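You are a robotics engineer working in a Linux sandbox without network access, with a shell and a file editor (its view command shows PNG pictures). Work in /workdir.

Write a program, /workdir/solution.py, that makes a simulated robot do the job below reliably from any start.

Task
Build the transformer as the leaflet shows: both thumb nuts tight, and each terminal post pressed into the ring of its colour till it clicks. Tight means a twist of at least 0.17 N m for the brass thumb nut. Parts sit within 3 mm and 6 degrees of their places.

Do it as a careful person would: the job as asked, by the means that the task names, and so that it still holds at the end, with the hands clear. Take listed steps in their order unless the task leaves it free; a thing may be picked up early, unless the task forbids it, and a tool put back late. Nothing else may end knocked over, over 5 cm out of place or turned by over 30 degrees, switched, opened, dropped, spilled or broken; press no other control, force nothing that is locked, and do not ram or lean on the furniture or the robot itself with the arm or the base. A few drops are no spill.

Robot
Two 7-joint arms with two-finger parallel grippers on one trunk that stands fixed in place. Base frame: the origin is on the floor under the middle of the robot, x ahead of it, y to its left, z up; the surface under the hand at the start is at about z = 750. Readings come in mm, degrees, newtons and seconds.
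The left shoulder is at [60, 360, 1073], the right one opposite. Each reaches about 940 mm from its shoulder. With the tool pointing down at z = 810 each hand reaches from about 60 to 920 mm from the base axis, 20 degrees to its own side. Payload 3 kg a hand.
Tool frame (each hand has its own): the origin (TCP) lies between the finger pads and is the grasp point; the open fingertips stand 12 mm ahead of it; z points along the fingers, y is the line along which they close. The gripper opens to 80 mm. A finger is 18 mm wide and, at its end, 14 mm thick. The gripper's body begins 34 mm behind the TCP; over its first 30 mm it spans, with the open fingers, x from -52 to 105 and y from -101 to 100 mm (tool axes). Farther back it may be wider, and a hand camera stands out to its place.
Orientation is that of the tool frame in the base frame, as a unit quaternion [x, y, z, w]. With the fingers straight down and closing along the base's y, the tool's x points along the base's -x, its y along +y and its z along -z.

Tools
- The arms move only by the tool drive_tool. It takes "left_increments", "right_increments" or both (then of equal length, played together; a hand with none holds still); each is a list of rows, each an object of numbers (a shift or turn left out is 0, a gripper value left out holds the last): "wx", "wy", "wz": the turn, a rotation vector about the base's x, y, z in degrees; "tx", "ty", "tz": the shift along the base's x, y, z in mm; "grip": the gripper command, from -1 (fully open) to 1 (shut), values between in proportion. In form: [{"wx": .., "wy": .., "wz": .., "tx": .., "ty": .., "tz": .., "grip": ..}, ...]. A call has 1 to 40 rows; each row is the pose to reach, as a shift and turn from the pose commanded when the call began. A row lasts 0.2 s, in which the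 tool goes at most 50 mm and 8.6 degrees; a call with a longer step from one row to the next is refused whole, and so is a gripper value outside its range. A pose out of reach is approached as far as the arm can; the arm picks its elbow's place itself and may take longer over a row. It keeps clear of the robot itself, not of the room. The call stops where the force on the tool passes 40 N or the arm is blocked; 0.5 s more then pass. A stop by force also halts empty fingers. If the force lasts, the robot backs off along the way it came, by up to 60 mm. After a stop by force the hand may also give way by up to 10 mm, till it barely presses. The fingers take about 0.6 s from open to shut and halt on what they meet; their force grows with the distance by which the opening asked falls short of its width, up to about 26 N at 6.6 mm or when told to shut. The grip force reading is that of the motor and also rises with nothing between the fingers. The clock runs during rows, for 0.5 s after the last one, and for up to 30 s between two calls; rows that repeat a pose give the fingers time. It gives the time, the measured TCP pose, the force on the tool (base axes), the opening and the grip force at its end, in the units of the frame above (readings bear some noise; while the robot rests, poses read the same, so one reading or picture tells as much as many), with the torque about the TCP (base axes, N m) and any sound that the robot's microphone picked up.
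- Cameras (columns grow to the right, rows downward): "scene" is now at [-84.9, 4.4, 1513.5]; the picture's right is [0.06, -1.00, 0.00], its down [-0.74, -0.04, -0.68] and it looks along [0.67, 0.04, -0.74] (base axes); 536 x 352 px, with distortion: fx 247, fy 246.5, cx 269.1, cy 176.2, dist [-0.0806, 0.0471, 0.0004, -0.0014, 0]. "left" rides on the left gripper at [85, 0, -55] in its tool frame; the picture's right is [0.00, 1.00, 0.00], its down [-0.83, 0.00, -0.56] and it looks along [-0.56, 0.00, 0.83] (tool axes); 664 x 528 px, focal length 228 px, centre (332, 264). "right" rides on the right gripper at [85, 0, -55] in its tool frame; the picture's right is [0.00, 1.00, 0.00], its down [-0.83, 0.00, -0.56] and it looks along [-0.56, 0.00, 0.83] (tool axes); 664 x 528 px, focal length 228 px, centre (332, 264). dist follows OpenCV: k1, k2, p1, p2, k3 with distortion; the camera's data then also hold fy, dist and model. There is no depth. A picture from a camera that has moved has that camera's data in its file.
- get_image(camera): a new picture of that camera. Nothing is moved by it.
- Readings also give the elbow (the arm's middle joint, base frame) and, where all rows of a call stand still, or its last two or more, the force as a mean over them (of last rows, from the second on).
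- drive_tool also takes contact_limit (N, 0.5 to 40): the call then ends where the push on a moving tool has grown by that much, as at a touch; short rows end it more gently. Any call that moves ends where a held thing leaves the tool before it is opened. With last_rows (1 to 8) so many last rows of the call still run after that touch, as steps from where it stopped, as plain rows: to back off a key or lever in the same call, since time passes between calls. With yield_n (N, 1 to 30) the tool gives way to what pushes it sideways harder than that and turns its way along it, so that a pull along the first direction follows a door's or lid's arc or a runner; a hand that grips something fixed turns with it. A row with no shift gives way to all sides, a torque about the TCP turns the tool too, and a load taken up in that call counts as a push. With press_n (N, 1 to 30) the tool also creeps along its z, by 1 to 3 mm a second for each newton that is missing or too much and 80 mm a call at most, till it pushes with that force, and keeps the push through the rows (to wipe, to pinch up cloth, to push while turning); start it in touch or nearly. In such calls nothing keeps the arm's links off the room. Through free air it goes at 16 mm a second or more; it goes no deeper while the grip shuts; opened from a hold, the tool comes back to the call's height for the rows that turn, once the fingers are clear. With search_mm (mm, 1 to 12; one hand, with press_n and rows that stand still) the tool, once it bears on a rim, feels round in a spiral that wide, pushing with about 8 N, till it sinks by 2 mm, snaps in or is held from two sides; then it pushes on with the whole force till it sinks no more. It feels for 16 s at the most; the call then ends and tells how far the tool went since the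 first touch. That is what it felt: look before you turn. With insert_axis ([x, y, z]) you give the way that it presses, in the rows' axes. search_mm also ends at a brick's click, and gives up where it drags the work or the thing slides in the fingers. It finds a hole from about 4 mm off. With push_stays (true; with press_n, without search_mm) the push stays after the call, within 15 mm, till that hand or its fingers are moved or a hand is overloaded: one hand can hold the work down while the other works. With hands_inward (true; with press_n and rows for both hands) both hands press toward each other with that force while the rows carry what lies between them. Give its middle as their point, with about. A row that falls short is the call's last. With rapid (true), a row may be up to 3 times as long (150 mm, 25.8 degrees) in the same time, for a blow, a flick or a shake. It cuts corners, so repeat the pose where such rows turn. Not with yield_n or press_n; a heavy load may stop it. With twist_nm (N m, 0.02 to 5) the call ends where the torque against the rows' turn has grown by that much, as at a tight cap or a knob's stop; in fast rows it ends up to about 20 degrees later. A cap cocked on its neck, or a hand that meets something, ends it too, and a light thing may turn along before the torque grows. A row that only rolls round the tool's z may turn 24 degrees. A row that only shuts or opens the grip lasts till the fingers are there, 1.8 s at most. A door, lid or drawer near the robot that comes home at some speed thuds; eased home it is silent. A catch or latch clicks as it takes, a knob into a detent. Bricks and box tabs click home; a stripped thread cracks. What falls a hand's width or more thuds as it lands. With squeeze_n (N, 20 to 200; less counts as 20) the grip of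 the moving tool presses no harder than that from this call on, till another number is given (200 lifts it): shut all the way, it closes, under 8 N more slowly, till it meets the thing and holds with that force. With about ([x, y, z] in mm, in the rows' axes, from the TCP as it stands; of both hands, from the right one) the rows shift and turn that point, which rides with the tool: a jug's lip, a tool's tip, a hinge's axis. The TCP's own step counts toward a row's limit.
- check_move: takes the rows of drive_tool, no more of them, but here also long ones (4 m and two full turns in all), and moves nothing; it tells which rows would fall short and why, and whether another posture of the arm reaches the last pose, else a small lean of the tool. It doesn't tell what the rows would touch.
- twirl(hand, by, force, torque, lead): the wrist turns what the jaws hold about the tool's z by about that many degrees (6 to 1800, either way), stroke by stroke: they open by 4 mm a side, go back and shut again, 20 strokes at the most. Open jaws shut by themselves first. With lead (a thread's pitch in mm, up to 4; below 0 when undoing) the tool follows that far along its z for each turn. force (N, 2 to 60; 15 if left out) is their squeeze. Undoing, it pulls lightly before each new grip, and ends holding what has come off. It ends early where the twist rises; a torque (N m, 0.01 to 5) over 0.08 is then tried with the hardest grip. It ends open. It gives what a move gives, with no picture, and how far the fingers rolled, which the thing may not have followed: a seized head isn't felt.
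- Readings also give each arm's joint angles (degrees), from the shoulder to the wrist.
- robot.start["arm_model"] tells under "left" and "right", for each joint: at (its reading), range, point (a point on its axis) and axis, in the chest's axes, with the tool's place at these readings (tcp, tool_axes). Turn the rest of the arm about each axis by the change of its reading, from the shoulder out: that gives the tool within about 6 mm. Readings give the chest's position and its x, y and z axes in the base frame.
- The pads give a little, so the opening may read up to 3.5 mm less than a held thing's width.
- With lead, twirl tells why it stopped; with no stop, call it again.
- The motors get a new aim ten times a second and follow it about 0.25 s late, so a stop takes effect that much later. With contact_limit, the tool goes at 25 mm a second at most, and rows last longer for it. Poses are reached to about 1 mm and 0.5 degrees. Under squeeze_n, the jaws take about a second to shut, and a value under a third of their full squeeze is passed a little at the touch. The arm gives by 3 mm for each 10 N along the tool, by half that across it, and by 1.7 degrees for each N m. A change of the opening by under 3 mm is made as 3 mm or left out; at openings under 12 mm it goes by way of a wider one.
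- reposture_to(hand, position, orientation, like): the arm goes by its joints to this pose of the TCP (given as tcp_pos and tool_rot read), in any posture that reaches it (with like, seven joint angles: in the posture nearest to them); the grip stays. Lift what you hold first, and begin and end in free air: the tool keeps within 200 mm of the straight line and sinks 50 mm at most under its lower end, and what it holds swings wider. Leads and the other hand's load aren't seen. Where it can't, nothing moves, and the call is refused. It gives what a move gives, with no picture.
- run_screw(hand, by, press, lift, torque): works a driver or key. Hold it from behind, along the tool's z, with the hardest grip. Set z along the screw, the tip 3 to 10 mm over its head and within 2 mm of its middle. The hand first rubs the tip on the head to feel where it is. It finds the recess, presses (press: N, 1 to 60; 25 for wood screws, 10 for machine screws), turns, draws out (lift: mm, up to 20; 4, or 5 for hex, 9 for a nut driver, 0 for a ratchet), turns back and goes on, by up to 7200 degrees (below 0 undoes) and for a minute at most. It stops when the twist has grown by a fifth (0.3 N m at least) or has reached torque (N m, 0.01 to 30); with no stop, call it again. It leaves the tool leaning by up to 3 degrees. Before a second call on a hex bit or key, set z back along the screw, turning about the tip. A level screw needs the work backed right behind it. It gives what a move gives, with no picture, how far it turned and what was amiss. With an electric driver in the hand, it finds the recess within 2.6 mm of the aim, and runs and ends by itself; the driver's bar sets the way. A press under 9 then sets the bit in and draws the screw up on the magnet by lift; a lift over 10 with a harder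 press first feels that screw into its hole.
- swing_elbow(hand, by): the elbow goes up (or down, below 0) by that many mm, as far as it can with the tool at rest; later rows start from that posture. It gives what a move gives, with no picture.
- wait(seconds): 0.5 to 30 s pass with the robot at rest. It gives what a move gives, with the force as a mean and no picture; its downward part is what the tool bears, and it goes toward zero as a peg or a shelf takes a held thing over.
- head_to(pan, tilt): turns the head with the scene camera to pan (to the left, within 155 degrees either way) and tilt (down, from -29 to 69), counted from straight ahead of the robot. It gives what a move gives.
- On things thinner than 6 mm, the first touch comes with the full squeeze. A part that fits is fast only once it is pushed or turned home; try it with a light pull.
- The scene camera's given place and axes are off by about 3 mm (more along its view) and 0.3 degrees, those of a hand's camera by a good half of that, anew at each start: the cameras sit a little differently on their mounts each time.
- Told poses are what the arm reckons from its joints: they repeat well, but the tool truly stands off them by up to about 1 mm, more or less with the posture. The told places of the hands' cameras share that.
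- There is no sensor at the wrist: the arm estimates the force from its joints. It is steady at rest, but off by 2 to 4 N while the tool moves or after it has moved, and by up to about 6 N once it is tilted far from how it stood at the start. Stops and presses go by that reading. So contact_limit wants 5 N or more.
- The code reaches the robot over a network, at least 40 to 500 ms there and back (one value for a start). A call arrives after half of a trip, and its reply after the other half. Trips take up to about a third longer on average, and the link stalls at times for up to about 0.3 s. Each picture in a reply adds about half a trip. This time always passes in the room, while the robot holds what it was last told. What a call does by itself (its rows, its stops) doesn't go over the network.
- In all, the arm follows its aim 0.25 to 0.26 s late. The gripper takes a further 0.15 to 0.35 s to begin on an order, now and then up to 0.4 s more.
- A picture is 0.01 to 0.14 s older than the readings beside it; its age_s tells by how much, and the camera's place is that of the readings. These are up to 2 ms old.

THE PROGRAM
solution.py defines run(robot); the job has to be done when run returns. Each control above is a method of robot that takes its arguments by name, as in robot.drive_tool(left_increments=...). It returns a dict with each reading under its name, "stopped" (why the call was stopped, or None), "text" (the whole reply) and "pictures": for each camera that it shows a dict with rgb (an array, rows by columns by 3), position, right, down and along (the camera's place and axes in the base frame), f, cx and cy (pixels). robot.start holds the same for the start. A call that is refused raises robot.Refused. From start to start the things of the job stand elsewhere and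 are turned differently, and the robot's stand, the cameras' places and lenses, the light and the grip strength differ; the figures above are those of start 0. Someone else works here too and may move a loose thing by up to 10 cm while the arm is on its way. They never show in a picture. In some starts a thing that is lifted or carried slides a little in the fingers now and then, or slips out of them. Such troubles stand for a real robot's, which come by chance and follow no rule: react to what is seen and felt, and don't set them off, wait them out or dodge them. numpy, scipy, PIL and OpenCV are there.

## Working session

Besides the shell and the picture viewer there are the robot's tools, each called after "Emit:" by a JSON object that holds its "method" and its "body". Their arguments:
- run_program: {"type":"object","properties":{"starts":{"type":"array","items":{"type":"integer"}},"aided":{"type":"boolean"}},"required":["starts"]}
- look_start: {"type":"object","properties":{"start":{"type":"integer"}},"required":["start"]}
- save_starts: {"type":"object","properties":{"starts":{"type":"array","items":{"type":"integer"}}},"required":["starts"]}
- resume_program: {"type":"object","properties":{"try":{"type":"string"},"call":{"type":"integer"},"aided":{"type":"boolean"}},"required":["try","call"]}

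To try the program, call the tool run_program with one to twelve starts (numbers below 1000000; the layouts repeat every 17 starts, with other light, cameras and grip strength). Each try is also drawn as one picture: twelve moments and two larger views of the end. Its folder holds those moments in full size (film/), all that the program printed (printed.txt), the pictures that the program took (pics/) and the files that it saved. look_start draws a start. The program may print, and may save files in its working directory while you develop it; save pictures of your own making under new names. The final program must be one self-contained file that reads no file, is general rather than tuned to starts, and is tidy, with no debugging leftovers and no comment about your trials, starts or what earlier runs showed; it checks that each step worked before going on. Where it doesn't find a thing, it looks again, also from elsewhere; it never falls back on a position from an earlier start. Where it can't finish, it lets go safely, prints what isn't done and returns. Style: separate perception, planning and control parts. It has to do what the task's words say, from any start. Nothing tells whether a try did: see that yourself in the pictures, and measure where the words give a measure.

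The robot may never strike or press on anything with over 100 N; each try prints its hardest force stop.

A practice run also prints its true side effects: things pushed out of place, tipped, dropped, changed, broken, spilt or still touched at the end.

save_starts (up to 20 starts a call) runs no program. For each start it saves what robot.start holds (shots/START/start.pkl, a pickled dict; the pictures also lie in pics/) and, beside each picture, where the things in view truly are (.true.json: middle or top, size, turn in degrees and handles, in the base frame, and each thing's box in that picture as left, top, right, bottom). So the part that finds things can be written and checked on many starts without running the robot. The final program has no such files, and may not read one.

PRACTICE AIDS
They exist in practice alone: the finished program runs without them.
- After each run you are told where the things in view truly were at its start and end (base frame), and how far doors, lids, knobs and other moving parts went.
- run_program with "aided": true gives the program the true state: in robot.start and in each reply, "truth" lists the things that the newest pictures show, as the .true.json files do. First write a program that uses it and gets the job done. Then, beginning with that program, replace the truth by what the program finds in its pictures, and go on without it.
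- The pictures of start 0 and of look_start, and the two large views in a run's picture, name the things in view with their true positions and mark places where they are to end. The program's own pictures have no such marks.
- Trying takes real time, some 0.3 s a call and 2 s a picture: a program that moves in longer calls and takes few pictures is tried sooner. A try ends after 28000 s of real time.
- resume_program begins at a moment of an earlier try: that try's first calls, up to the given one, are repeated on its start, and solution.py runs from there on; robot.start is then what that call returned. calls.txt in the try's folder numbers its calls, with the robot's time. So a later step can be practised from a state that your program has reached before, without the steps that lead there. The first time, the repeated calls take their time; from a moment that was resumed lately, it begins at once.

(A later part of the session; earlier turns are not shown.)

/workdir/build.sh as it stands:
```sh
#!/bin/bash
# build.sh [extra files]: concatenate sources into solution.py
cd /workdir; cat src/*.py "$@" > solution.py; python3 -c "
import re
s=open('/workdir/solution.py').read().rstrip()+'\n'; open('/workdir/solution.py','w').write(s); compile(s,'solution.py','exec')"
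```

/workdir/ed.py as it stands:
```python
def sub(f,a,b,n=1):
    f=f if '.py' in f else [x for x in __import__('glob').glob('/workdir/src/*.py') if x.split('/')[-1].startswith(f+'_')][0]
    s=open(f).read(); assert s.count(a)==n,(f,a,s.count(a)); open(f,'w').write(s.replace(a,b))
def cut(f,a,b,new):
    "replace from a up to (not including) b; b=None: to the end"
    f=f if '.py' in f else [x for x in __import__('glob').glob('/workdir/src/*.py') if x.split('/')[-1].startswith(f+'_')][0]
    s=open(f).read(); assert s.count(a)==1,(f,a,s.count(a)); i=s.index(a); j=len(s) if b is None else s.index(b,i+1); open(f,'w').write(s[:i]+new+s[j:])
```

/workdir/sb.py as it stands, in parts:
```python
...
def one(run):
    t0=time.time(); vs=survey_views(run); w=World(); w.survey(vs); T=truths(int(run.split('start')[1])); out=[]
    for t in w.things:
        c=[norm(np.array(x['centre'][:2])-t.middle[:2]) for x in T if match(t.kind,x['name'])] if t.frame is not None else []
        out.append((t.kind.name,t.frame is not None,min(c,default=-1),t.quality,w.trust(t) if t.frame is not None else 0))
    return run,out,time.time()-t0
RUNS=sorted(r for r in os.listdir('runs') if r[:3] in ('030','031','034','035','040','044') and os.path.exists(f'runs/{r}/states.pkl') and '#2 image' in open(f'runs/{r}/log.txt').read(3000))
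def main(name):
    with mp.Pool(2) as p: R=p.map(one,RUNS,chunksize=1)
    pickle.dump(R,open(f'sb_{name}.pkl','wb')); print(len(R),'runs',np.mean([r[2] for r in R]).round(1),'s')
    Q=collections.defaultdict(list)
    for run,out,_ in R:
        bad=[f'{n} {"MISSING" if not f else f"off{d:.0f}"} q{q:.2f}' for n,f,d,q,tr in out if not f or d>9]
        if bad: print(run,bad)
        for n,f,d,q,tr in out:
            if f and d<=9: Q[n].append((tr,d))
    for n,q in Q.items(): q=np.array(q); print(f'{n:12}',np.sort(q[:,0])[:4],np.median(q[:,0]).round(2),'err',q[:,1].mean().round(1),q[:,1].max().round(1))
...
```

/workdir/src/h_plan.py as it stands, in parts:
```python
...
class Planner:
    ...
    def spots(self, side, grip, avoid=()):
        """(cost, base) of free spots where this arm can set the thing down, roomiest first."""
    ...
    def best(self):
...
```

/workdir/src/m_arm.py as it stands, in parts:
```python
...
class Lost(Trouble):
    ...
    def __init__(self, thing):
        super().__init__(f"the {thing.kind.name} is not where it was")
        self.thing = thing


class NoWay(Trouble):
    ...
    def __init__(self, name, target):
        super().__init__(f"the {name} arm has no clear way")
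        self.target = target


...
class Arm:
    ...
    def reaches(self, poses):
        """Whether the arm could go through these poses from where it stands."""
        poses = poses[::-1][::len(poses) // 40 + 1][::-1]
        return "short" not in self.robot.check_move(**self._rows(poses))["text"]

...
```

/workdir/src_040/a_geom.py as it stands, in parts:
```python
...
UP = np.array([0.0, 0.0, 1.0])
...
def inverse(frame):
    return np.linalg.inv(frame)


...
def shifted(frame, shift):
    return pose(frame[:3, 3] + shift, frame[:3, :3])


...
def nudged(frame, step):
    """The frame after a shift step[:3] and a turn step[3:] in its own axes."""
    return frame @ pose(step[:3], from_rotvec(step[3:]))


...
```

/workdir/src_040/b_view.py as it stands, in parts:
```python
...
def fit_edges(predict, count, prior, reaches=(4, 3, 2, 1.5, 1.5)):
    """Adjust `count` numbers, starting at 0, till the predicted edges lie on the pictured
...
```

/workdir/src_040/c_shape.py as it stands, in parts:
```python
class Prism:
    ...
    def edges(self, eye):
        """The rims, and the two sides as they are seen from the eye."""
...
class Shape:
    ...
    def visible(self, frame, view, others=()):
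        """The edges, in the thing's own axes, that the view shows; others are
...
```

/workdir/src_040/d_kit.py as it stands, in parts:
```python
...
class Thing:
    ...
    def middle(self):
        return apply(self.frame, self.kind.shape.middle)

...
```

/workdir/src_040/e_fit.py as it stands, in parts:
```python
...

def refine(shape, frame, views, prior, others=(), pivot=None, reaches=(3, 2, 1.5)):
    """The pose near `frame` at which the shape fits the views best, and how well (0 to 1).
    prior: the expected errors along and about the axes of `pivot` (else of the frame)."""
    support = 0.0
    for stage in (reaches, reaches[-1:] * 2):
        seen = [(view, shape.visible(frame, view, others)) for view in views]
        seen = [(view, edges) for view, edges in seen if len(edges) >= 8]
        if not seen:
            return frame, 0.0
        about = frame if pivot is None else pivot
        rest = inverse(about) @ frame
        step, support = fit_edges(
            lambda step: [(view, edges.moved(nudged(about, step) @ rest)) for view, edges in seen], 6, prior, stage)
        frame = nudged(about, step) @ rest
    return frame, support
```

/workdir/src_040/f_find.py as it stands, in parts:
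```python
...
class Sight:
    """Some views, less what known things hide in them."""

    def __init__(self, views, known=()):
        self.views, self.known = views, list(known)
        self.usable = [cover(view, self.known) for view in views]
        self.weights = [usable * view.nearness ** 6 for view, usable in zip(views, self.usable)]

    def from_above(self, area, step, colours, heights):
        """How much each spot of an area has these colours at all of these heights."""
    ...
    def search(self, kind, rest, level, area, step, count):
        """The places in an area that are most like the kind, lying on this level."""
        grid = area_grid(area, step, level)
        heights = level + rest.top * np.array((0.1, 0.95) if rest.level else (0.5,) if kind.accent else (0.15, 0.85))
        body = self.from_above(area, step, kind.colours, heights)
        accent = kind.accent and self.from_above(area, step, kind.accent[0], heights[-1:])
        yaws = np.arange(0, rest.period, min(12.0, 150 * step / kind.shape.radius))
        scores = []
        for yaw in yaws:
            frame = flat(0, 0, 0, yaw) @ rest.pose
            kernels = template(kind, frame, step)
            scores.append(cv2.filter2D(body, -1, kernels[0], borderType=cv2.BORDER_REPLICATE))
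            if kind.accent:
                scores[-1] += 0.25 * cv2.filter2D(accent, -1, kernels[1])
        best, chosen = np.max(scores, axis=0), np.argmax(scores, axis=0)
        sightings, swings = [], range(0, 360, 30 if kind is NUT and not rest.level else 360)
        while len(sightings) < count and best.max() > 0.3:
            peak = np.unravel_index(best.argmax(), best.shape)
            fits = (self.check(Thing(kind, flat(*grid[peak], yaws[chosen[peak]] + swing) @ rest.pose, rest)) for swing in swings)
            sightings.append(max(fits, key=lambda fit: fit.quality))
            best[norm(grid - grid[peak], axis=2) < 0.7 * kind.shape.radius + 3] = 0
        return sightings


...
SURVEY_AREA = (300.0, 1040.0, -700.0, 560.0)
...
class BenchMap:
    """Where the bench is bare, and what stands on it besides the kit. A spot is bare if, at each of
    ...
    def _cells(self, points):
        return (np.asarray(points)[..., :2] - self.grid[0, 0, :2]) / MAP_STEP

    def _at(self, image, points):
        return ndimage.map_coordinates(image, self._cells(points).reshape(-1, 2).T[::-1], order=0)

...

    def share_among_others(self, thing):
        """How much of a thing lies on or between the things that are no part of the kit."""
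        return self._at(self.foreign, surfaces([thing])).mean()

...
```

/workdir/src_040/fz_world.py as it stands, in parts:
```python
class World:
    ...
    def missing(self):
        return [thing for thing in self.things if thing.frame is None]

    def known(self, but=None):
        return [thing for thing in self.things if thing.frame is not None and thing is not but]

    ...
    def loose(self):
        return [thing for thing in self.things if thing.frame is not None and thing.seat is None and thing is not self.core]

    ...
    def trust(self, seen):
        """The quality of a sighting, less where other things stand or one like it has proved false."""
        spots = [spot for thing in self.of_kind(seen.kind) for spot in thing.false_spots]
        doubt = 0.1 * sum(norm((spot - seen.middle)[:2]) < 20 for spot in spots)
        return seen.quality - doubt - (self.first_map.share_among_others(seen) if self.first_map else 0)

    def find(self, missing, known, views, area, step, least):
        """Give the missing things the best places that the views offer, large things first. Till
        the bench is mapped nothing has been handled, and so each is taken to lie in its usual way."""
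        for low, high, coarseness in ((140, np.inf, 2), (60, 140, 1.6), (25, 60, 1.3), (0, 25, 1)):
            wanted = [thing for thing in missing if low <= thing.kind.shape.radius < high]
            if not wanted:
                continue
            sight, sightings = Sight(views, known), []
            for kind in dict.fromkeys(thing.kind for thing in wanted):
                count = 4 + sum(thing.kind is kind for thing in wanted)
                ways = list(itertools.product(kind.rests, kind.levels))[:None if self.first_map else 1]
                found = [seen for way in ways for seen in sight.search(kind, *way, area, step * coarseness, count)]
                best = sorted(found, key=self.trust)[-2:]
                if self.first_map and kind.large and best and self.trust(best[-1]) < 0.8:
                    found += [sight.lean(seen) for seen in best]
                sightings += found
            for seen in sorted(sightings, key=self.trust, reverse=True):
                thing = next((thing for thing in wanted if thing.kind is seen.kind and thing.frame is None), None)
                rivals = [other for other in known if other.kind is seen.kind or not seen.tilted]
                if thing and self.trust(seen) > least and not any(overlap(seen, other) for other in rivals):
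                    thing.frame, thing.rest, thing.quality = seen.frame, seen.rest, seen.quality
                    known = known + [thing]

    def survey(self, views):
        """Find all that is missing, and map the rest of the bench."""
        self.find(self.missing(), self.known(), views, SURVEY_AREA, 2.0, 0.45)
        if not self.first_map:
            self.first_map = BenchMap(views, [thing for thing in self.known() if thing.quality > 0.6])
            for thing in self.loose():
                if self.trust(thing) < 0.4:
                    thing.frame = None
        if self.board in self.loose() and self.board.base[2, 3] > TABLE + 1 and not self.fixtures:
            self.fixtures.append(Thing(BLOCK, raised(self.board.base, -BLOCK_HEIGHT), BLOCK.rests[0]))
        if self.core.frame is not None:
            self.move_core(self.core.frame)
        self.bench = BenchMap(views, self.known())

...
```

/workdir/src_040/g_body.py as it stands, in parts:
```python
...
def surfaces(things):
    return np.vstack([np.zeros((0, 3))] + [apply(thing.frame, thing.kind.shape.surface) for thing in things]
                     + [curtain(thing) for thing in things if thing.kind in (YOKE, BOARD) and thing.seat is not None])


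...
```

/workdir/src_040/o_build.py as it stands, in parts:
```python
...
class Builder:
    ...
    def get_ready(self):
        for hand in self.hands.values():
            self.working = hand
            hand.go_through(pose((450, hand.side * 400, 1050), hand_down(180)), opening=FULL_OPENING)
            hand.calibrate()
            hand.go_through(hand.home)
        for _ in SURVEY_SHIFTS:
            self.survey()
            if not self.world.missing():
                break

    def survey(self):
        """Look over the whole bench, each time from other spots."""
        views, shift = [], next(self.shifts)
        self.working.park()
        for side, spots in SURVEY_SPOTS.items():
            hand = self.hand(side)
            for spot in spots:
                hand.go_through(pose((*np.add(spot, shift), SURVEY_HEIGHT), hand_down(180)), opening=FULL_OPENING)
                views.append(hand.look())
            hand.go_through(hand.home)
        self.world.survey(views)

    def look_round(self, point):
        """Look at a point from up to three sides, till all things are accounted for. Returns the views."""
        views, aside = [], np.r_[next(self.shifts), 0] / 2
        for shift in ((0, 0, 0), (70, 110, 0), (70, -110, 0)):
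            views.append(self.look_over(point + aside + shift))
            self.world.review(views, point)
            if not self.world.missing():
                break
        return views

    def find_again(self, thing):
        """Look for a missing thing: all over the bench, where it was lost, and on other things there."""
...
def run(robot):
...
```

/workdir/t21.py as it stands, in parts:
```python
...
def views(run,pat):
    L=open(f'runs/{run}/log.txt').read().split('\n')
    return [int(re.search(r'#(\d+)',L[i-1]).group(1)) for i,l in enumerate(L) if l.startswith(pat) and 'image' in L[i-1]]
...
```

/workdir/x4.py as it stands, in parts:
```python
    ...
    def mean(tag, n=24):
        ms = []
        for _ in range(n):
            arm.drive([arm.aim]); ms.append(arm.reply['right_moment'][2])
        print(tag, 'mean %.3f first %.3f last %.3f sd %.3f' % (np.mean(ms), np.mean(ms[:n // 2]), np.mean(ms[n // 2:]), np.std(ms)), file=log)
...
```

View /workdir/v.png

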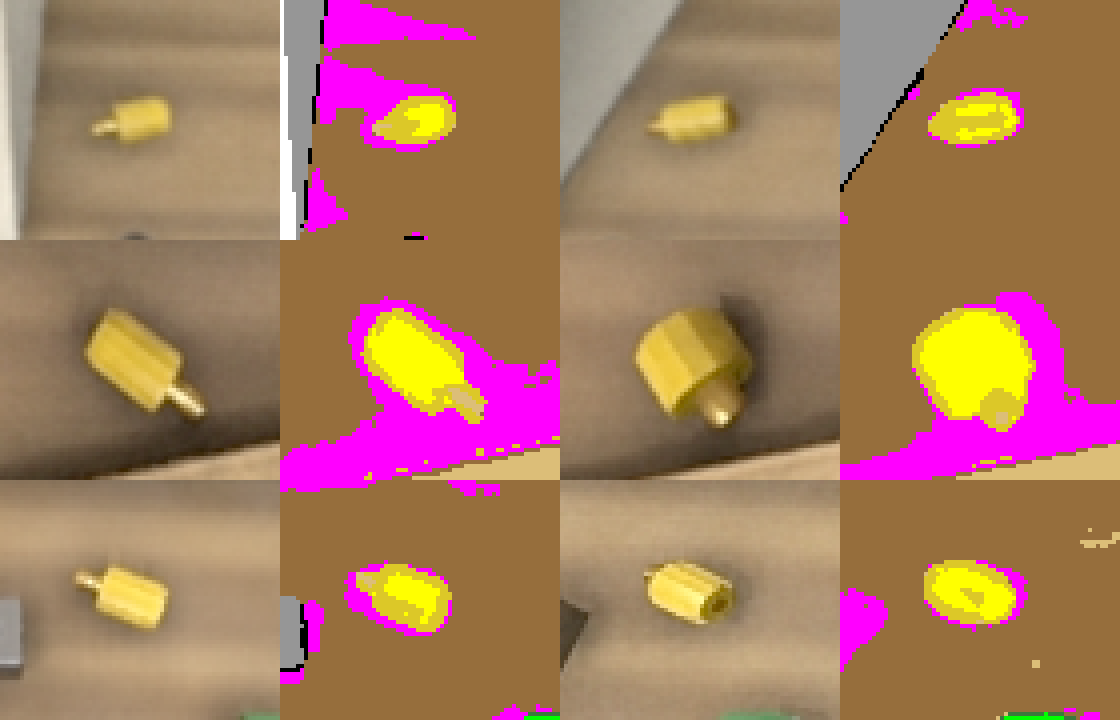

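```bash
cd /workdir && python3 - <<'E'
from ed import *
cut('e','def refine(',None,'''def refine(shape, frame, views, prior, others=(), pivot=None, reaches=(3, 2, 1.5)):
    """The pose near `frame` at which the shape fits one or two views best, and how well (0 to 1).
    prior: the expected errors along and about the axes of `pivot` (else of the frame).
    Two views may disagree a little, across the line between them."""
    across = np.cross(views[-1].eye - views[0].eye, UP)
    across /= max(norm(across), 1.0)
    support = apart = 0.0
    for stage in (reaches, reaches[-1:] * 2):
        seen = [(view, shape.visible(frame, view, others), way) for view, way in zip(views, (across, -across))]
        seen = [(view, edges, way) for view, edges, way in seen if len(edges) >= 8]
        if not seen:
            return frame, 0.0
        about = frame if pivot is None else pivot
        rest = inverse(about) @ frame

        def predict(step):
            moved = nudged(about, step[:6]) @ rest
            return [(view, edges.moved(shifted(moved, (apart + step[6]) * way))) for view, edges, way in seen]

        step, support = fit_edges(predict, 7, (*prior, 0.5), stage)
        frame, apart = nudged(about, step[:6]) @ rest, apart + step[6]
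    return frame, support


''')
sub('f','''    def __init__(self, views, known=()):
        self.views, self.known = views, list(known)''','''    def __init__(self, views, known=(), bench=None):
        self.views, self.known, self.bench = views, list(known), bench''')
sub('f','''    """Some views, less what known things hide in them."""''','''    """Some views, less what known things hide in them. With a map of the bench, the search
    heeds less what lies among the things that are no part of the kit."""''')
sub('f','''        best, chosen = np.max(scores, axis=0), np.argmax(scores, axis=0)
''','''        best, chosen = np.max(scores, axis=0), np.argmax(scores, axis=0)
        if self.bench:
            best *= 1 - 0.6 * self.bench.among_others(grid).reshape(best.shape)
''')
sub('f','''    def share_among_others(self, thing):
        """How much of a thing lies on or between the things that are no part of the kit."""
        return self._at(self.foreign, surfaces([thing])).mean()''','''    def among_others(self, points):
        """Which of these points lie on or between the things that are no part of the kit."""
        return self._at(self.foreign, points)''')
sub('f','''        return ndimage.map_coordinates(image, self._cells(points).reshape(-1, 2).T[::-1], order=0)''','''        return ndimage.map_coordinates(image, self._cells(points).reshape(-1, 2).T[::-1], order=0)''')
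sub('fz','(self.first_map.share_among_others(seen) if','(self.first_map.among_others(surfaces([seen])).mean() if')
sub('fz','sight, sightings = Sight(views, known), []','sight, sightings = Sight(views, known, self.first_map), []')
cut('fz','    def survey(self, views):','        if self.board in self.loose()','''    def take_stock(self, views):
        """Find the kit as it was laid out, and tell it from what else stands on the bench."""
        self.first_map = None
        self.find(self.missing(), self.known(), views, SURVEY_AREA, 2.0, 0.45)
        self.first_map = BenchMap(views, [thing for thing in self.known() if thing.quality > 0.6 or thing.kind.shape.radius > 60])
        for thing in self.loose():
            if self.trust(thing) < 0.4:
                thing.frame = None
        self.survey(views)

    def survey(self, views):
        """Find all that is missing, and map the rest of the bench."""
        self.find(self.missing(), self.known(), views, SURVEY_AREA, 2.0, 0.45)
''')
sub('o','''            self.survey()
            if not self.world.missing():
                break

    def survey(self):
        """Look over the whole bench, each time from other spots."""''','''            self.world.take_stock(self.look_over_bench())
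            if not self.world.missing():
                break

    def look_over_bench(self):
        """Views of the whole bench, each time from other spots."""''')
sub('o','''        self.world.survey(views)

    def look_round''','''        return views

    def look_round''')
sub('o','self.survey()','self.world.survey(self.look_over_bench())',2)
E
sed -i 's/w.survey(vs)/w.take_stock(vs)/' sb.py; OMP_NUM_THREADS=1 timeout 570 python3 sb.py a
```

```text
52 runs 9.0 s
core         [0.71 0.75 0.75 0.76] 0.82 err 0.8 2.1
board        [0.78 0.79 0.8  0.8 ] 0.87 err 1.0 2.4
yoke         [0.76 0.78 0.8  0.8 ] 0.86 err 1.1 2.7
rack         [0.63 0.77 0.78 0.78] 0.89 err -1.0 -1.0
taped coil   [0.81 0.81 0.83 0.84] 0.9 err 0.9 3.3
copper coil  [0.79 0.8  0.8  0.82] 0.87 err 0.9 2.6
spacer       [0.81 0.82 0.82 0.83] 0.86 err 0.9 3.0
sleeve       [0.69 0.72 0.72 0.73] 0.85 err 1.0 2.3
nut          [0.75 0.76 0.76 0.77] 0.86 err 1.1 2.3
black post   [0.65 0.68 0.69 0.7 ] 0.74 err -1.0 -1.0
red post     [0.68 0.7  0.7  0.71] 0.77 err -1.0 -1.0
yellow post  [0.6  0.78 0.78 0.78] 0.84 err -1.0 -1.0
green post   [0.58 0.64 0.65 0.68] 0.75 err 5.0 7.1
blue post    [0.68 0.68 0.68 0.69] 0.74 err -1.0 -1.0
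```

```bash
cd /workdir && python3 - <<'E'
from ed import *
sub('fz','''            if self.trust(thing) < 0.4:
                thing.frame = None''','''            if self.trust(thing) < 0.7:
                thing.frame = None''')
sub('/workdir/sb.py',"w.trust(t) if t.frame is not None else 0))","w.trust(t) if t.frame is not None else 0)); P[t.kind.name].append(None if t.frame is None else t.middle[:2])")
sub('/workdir/sb.py',"out=[]\n    for t in w.things","out=[]; P=collections.defaultdict(list)\n    for t in w.things")
sub('/workdir/sb.py',"return run,out,time.time()-t0","return run,out,time.time()-t0,dict(P)")
sub('/workdir/sb.py',"for run,out,_ in R:","""for run,out,_,P in R:
        same=[r[3] for r in R if int(r[0].split('start')[1])%17==int(run.split('start')[1])%17]
        for n in P:
            ps=[x[n][0] for x in same if x[n][0] is not None]
            if 'post' in n and P[n][0] is not None and (len(ps)<2 or sorted(norm(P[n][0]-p) for p in ps)[1]>8): print(run,n,'ALONE',P[n][0],len(ps))""")
E
OMP_NUM_THREADS=1 timeout 570 python3 sb.py b
```

```text
52 runs 10.3 s
core         [0.71 0.75 0.75 0.76] 0.82 err 0.8 2.1
board        [0.78 0.79 0.8  0.8 ] 0.87 err 1.0 2.4
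yoke         [0.76 0.78 0.8  0.8 ] 0.86 err 1.1 2.7
rack         [0.63 0.77 0.78 0.78] 0.89 err -1.0 -1.0
taped coil   [0.81 0.81 0.83 0.84] 0.9 err 0.9 3.3
copper coil  [0.79 0.8  0.8  0.82] 0.87 err 0.9 2.6
spacer       [0.81 0.82 0.82 0.83] 0.86 err 0.9 3.0
sleeve       [0.69 0.72 0.72 0.73] 0.85 err 1.0 2.3
nut          [0.75 0.76 0.76 0.77] 0.86 err 1.1 2.3
black post   [0.65 0.68 0.69 0.7 ] 0.74 err -1.0 -1.0
red post     [0.68 0.7  0.7  0.71] 0.77 err -1.0 -1.0
yellow post  [0.6  0.78 0.78 0.78] 0.84 err -1.0 -1.0
green post   [0.58 0.64 0.65 0.68] 0.75 err 5.0 7.1
blue post    [0.68 0.68 0.68 0.69] 0.74 err -1.0 -1.0
```

```bash
cd /workdir && for s in 1757 1759; do grep -B7 -A1 "no clear way" runs/044_start$s/log.txt | cut -c1-250 | grep -v image; echo; done; grep -h -c "does not find its rod" runs/044*/log.txt | tr '\n' ' '; grep -h -A1 "search_mm': 2" runs/044*/log.txt | grep -v "^--" | paste - - | sed -E 's/.*(J [-0-9 ]+)//; s/STOP stopped in row 2 \((left|right) hand\): it sank and bears again, or is held from two sides/SANK/; s/the (left|right) tool went since the first touch://; s/\(seat.*//' | tr '\n' ';'
```

```text
ADVANCE after #529 the yellow post
TAKE right yellow post [ 427.8 -273.7  750. ] -173.6 yaw180 l-50.0 s0.0 r0.0 a0.0 g7.0 
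  #530 check right hand would fall short: row 15, 16, 17 (row 15: joint 5 at its end (1 is at the shoulder); short by 13.0 mm and 3.0 degrees; no clear posture reaches the last pose from here; it does with the too
  #531 check right hand would fall short: row 37, 38, 39 (row 37: joint 5 at its end (1 is at the shoulder); short by 10.0 mm and 3.0 degrees; no clear posture reaches the last pose from here; it does with the too
  #532 check right hand would fall short: row 37, 38, 39 (row 37: joint 5 at its end (1 is at the shoulder); short by 12.0 mm and 4.0 degrees; no clear posture reaches the last pose from here; it does with the too
  #533 check right hand would fall short: row 37, 38, 39 (row 37: joint 5 at its end (1 is at the shoulder); short by 12.0 mm and 4.0 degrees; no clear posture reaches the last pose from here; it does with the too
  #534 check right hand would fall short: row 23, 24 (row 23: joint 5 at its end (1 is at the shoulder); short by 8.0 mm and 4.0 degrees; no clear posture reaches the last pose from here; it does with the tool tur
TROUBLE the right arm has no clear way
CLEAR [ 656.4 -118.6  955.9]

ADVANCE after #652 the blue post
TAKE right blue post [ 406.3 -250.1  750. ] -157.2 yaw180 l-50.0 s0.0 r0.0 a0.0 g7.0 
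  #653 check right hand would fall short: row 32, 33, 34, 35 (row 32: joint 5 at its end (1 is at the shoulder); short by 7.0 mm and 3.0 degrees; no clear posture reaches the last pose from here; it does with the 
  #654 check right hand would fall short: row 33, 34, 35, 36 (row 33: joint 5 at its end (1 is at the shoulder); short by 5.0 mm and 2.0 degrees; no clear posture reaches the last pose from here; it does with the 
  #655 check right hand would fall short: row 33, 34, 35, 36 (row 33: joint 5 at its end (1 is at the shoulder); short by 10.0 mm and 3.0 degrees; no clear posture reaches the last pose from here; it does with the
  #656 check right hand would fall short: row 33, 34, 35, 36 (row 33: joint 5 at its end (1 is at the shoulder); short by 4.0 mm and 2.0 degrees; no clear posture reaches the last pose from here; it does with the 
  #657 check right hand would fall short: row 22, 23 (row 22: joint 5 at its end (1 is at the shoulder); short by 14.0 mm and 8.0 degrees; no clear posture reaches the last pose from here; it does with the tool tu
TROUBLE the right arm has no clear way
CLEAR [647.5  24.7 954.9]
--
  #667 t1461 l 29r  [ 469.   520.1 1069.6] F [-0.2  1.2  2.2] op 79.6 J 28 -27 -46 138 -21 63 -4 
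TAKE right blue post [ 406.3 -250.1  750. ] -157.2 yaw180 l-50.0 s0.0 r0.0 a0.0 g7.0 
  #668 check right hand would fall short: row 22, 23, 24 (row 22: joint 5 at its end (1 is at the shoulder); short by 17.0 mm and 5.0 degrees; no clear posture reaches the last pose from here; it does with the too
  #669 check right hand would fall short: row 30, 31, 32, 33 (row 30: joint 5 at its end (1 is at the shoulder); short by 6.0 mm and 3.0 degrees; no clear posture reaches the last pose from here; it does with the 
  #670 check right hand would fall short: row 23, 24, 25 (row 23: joint 5 at its end (1 is at the shoulder); short by 15.0 mm and 5.0 degrees; no clear posture reaches the last pose from here; it does with the too
  #671 check right hand would fall short: row 29, 30, 31 (row 29: joint 5 at its end (1 is at the shoulder); short by 19.0 mm and 6.0 degrees; no clear posture reaches the last pose from here; it does with the too
  #672 check right hand would fall short: row 33, 34, 35, 36 (row 33: joint 5 at its end (1 is at the shoulder); short by 4.0 mm and 3.0 degrees; no clear posture reaches the last pose from here; it does with the 
TROUBLE the right arm has no clear way
CLEAR [ 470.  -520.  1069.1]

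0 0 0 0 0 0 0 0 0 0  [0.1, -0.1, -0.6]	 height 139.0 ;SANK  [-0.4, -0.4, -0.1]	 height 139.0 ;SANK  [0.4, -0.2, -0.3]	 height 138.1 ;SANK  [0.0, 0.0, -0.1]	 height 138.7 ;SANK  [0.1, 0.2, -0.2]	 height 139.1 ;SANK  [0.0, 0.0, -0.4]	 height 138.6 ;SANK  [-0.8, -0.9, -1.3]	 height 138.1 ;SANK  [0.5, 0.3, -0.6]	 height 138.3 ;SANK  [-0.1, 0.1, -0.1]	 height 139.8 ;SANK  [0.0, 0.0, 0.0]	 height 138.5 ;SANK  [0.2, 0.2, -0.5]	 height 138.9 ;SANK  [0.4, 0.2, -0.7]	 height 138.1 ;SANK  [-0.1, -0.1, 0.0]	 height 139.1 ;SANK  [0.1, 0.0, -0.1]	 height 138.8 ;SANK  [0.9, -0.2, -1.2]	 height 139.6 ;SANK  [0.0, 0.1, -0.1]	 height 139.1 ;SANK  [-0.1, 0.0, 0.0]	 height 139.3 ;SANK  [0.0, 0.0, 0.0]	 height 139.2 ;
```

```bash
cd /workdir && python3 lint.py | grep -v foreign; ./build.sh dev.py; cp -r src src_044
```

```text
undefined set()
unused names set()
unused attrs set()
long lines 0 lines 2414
```

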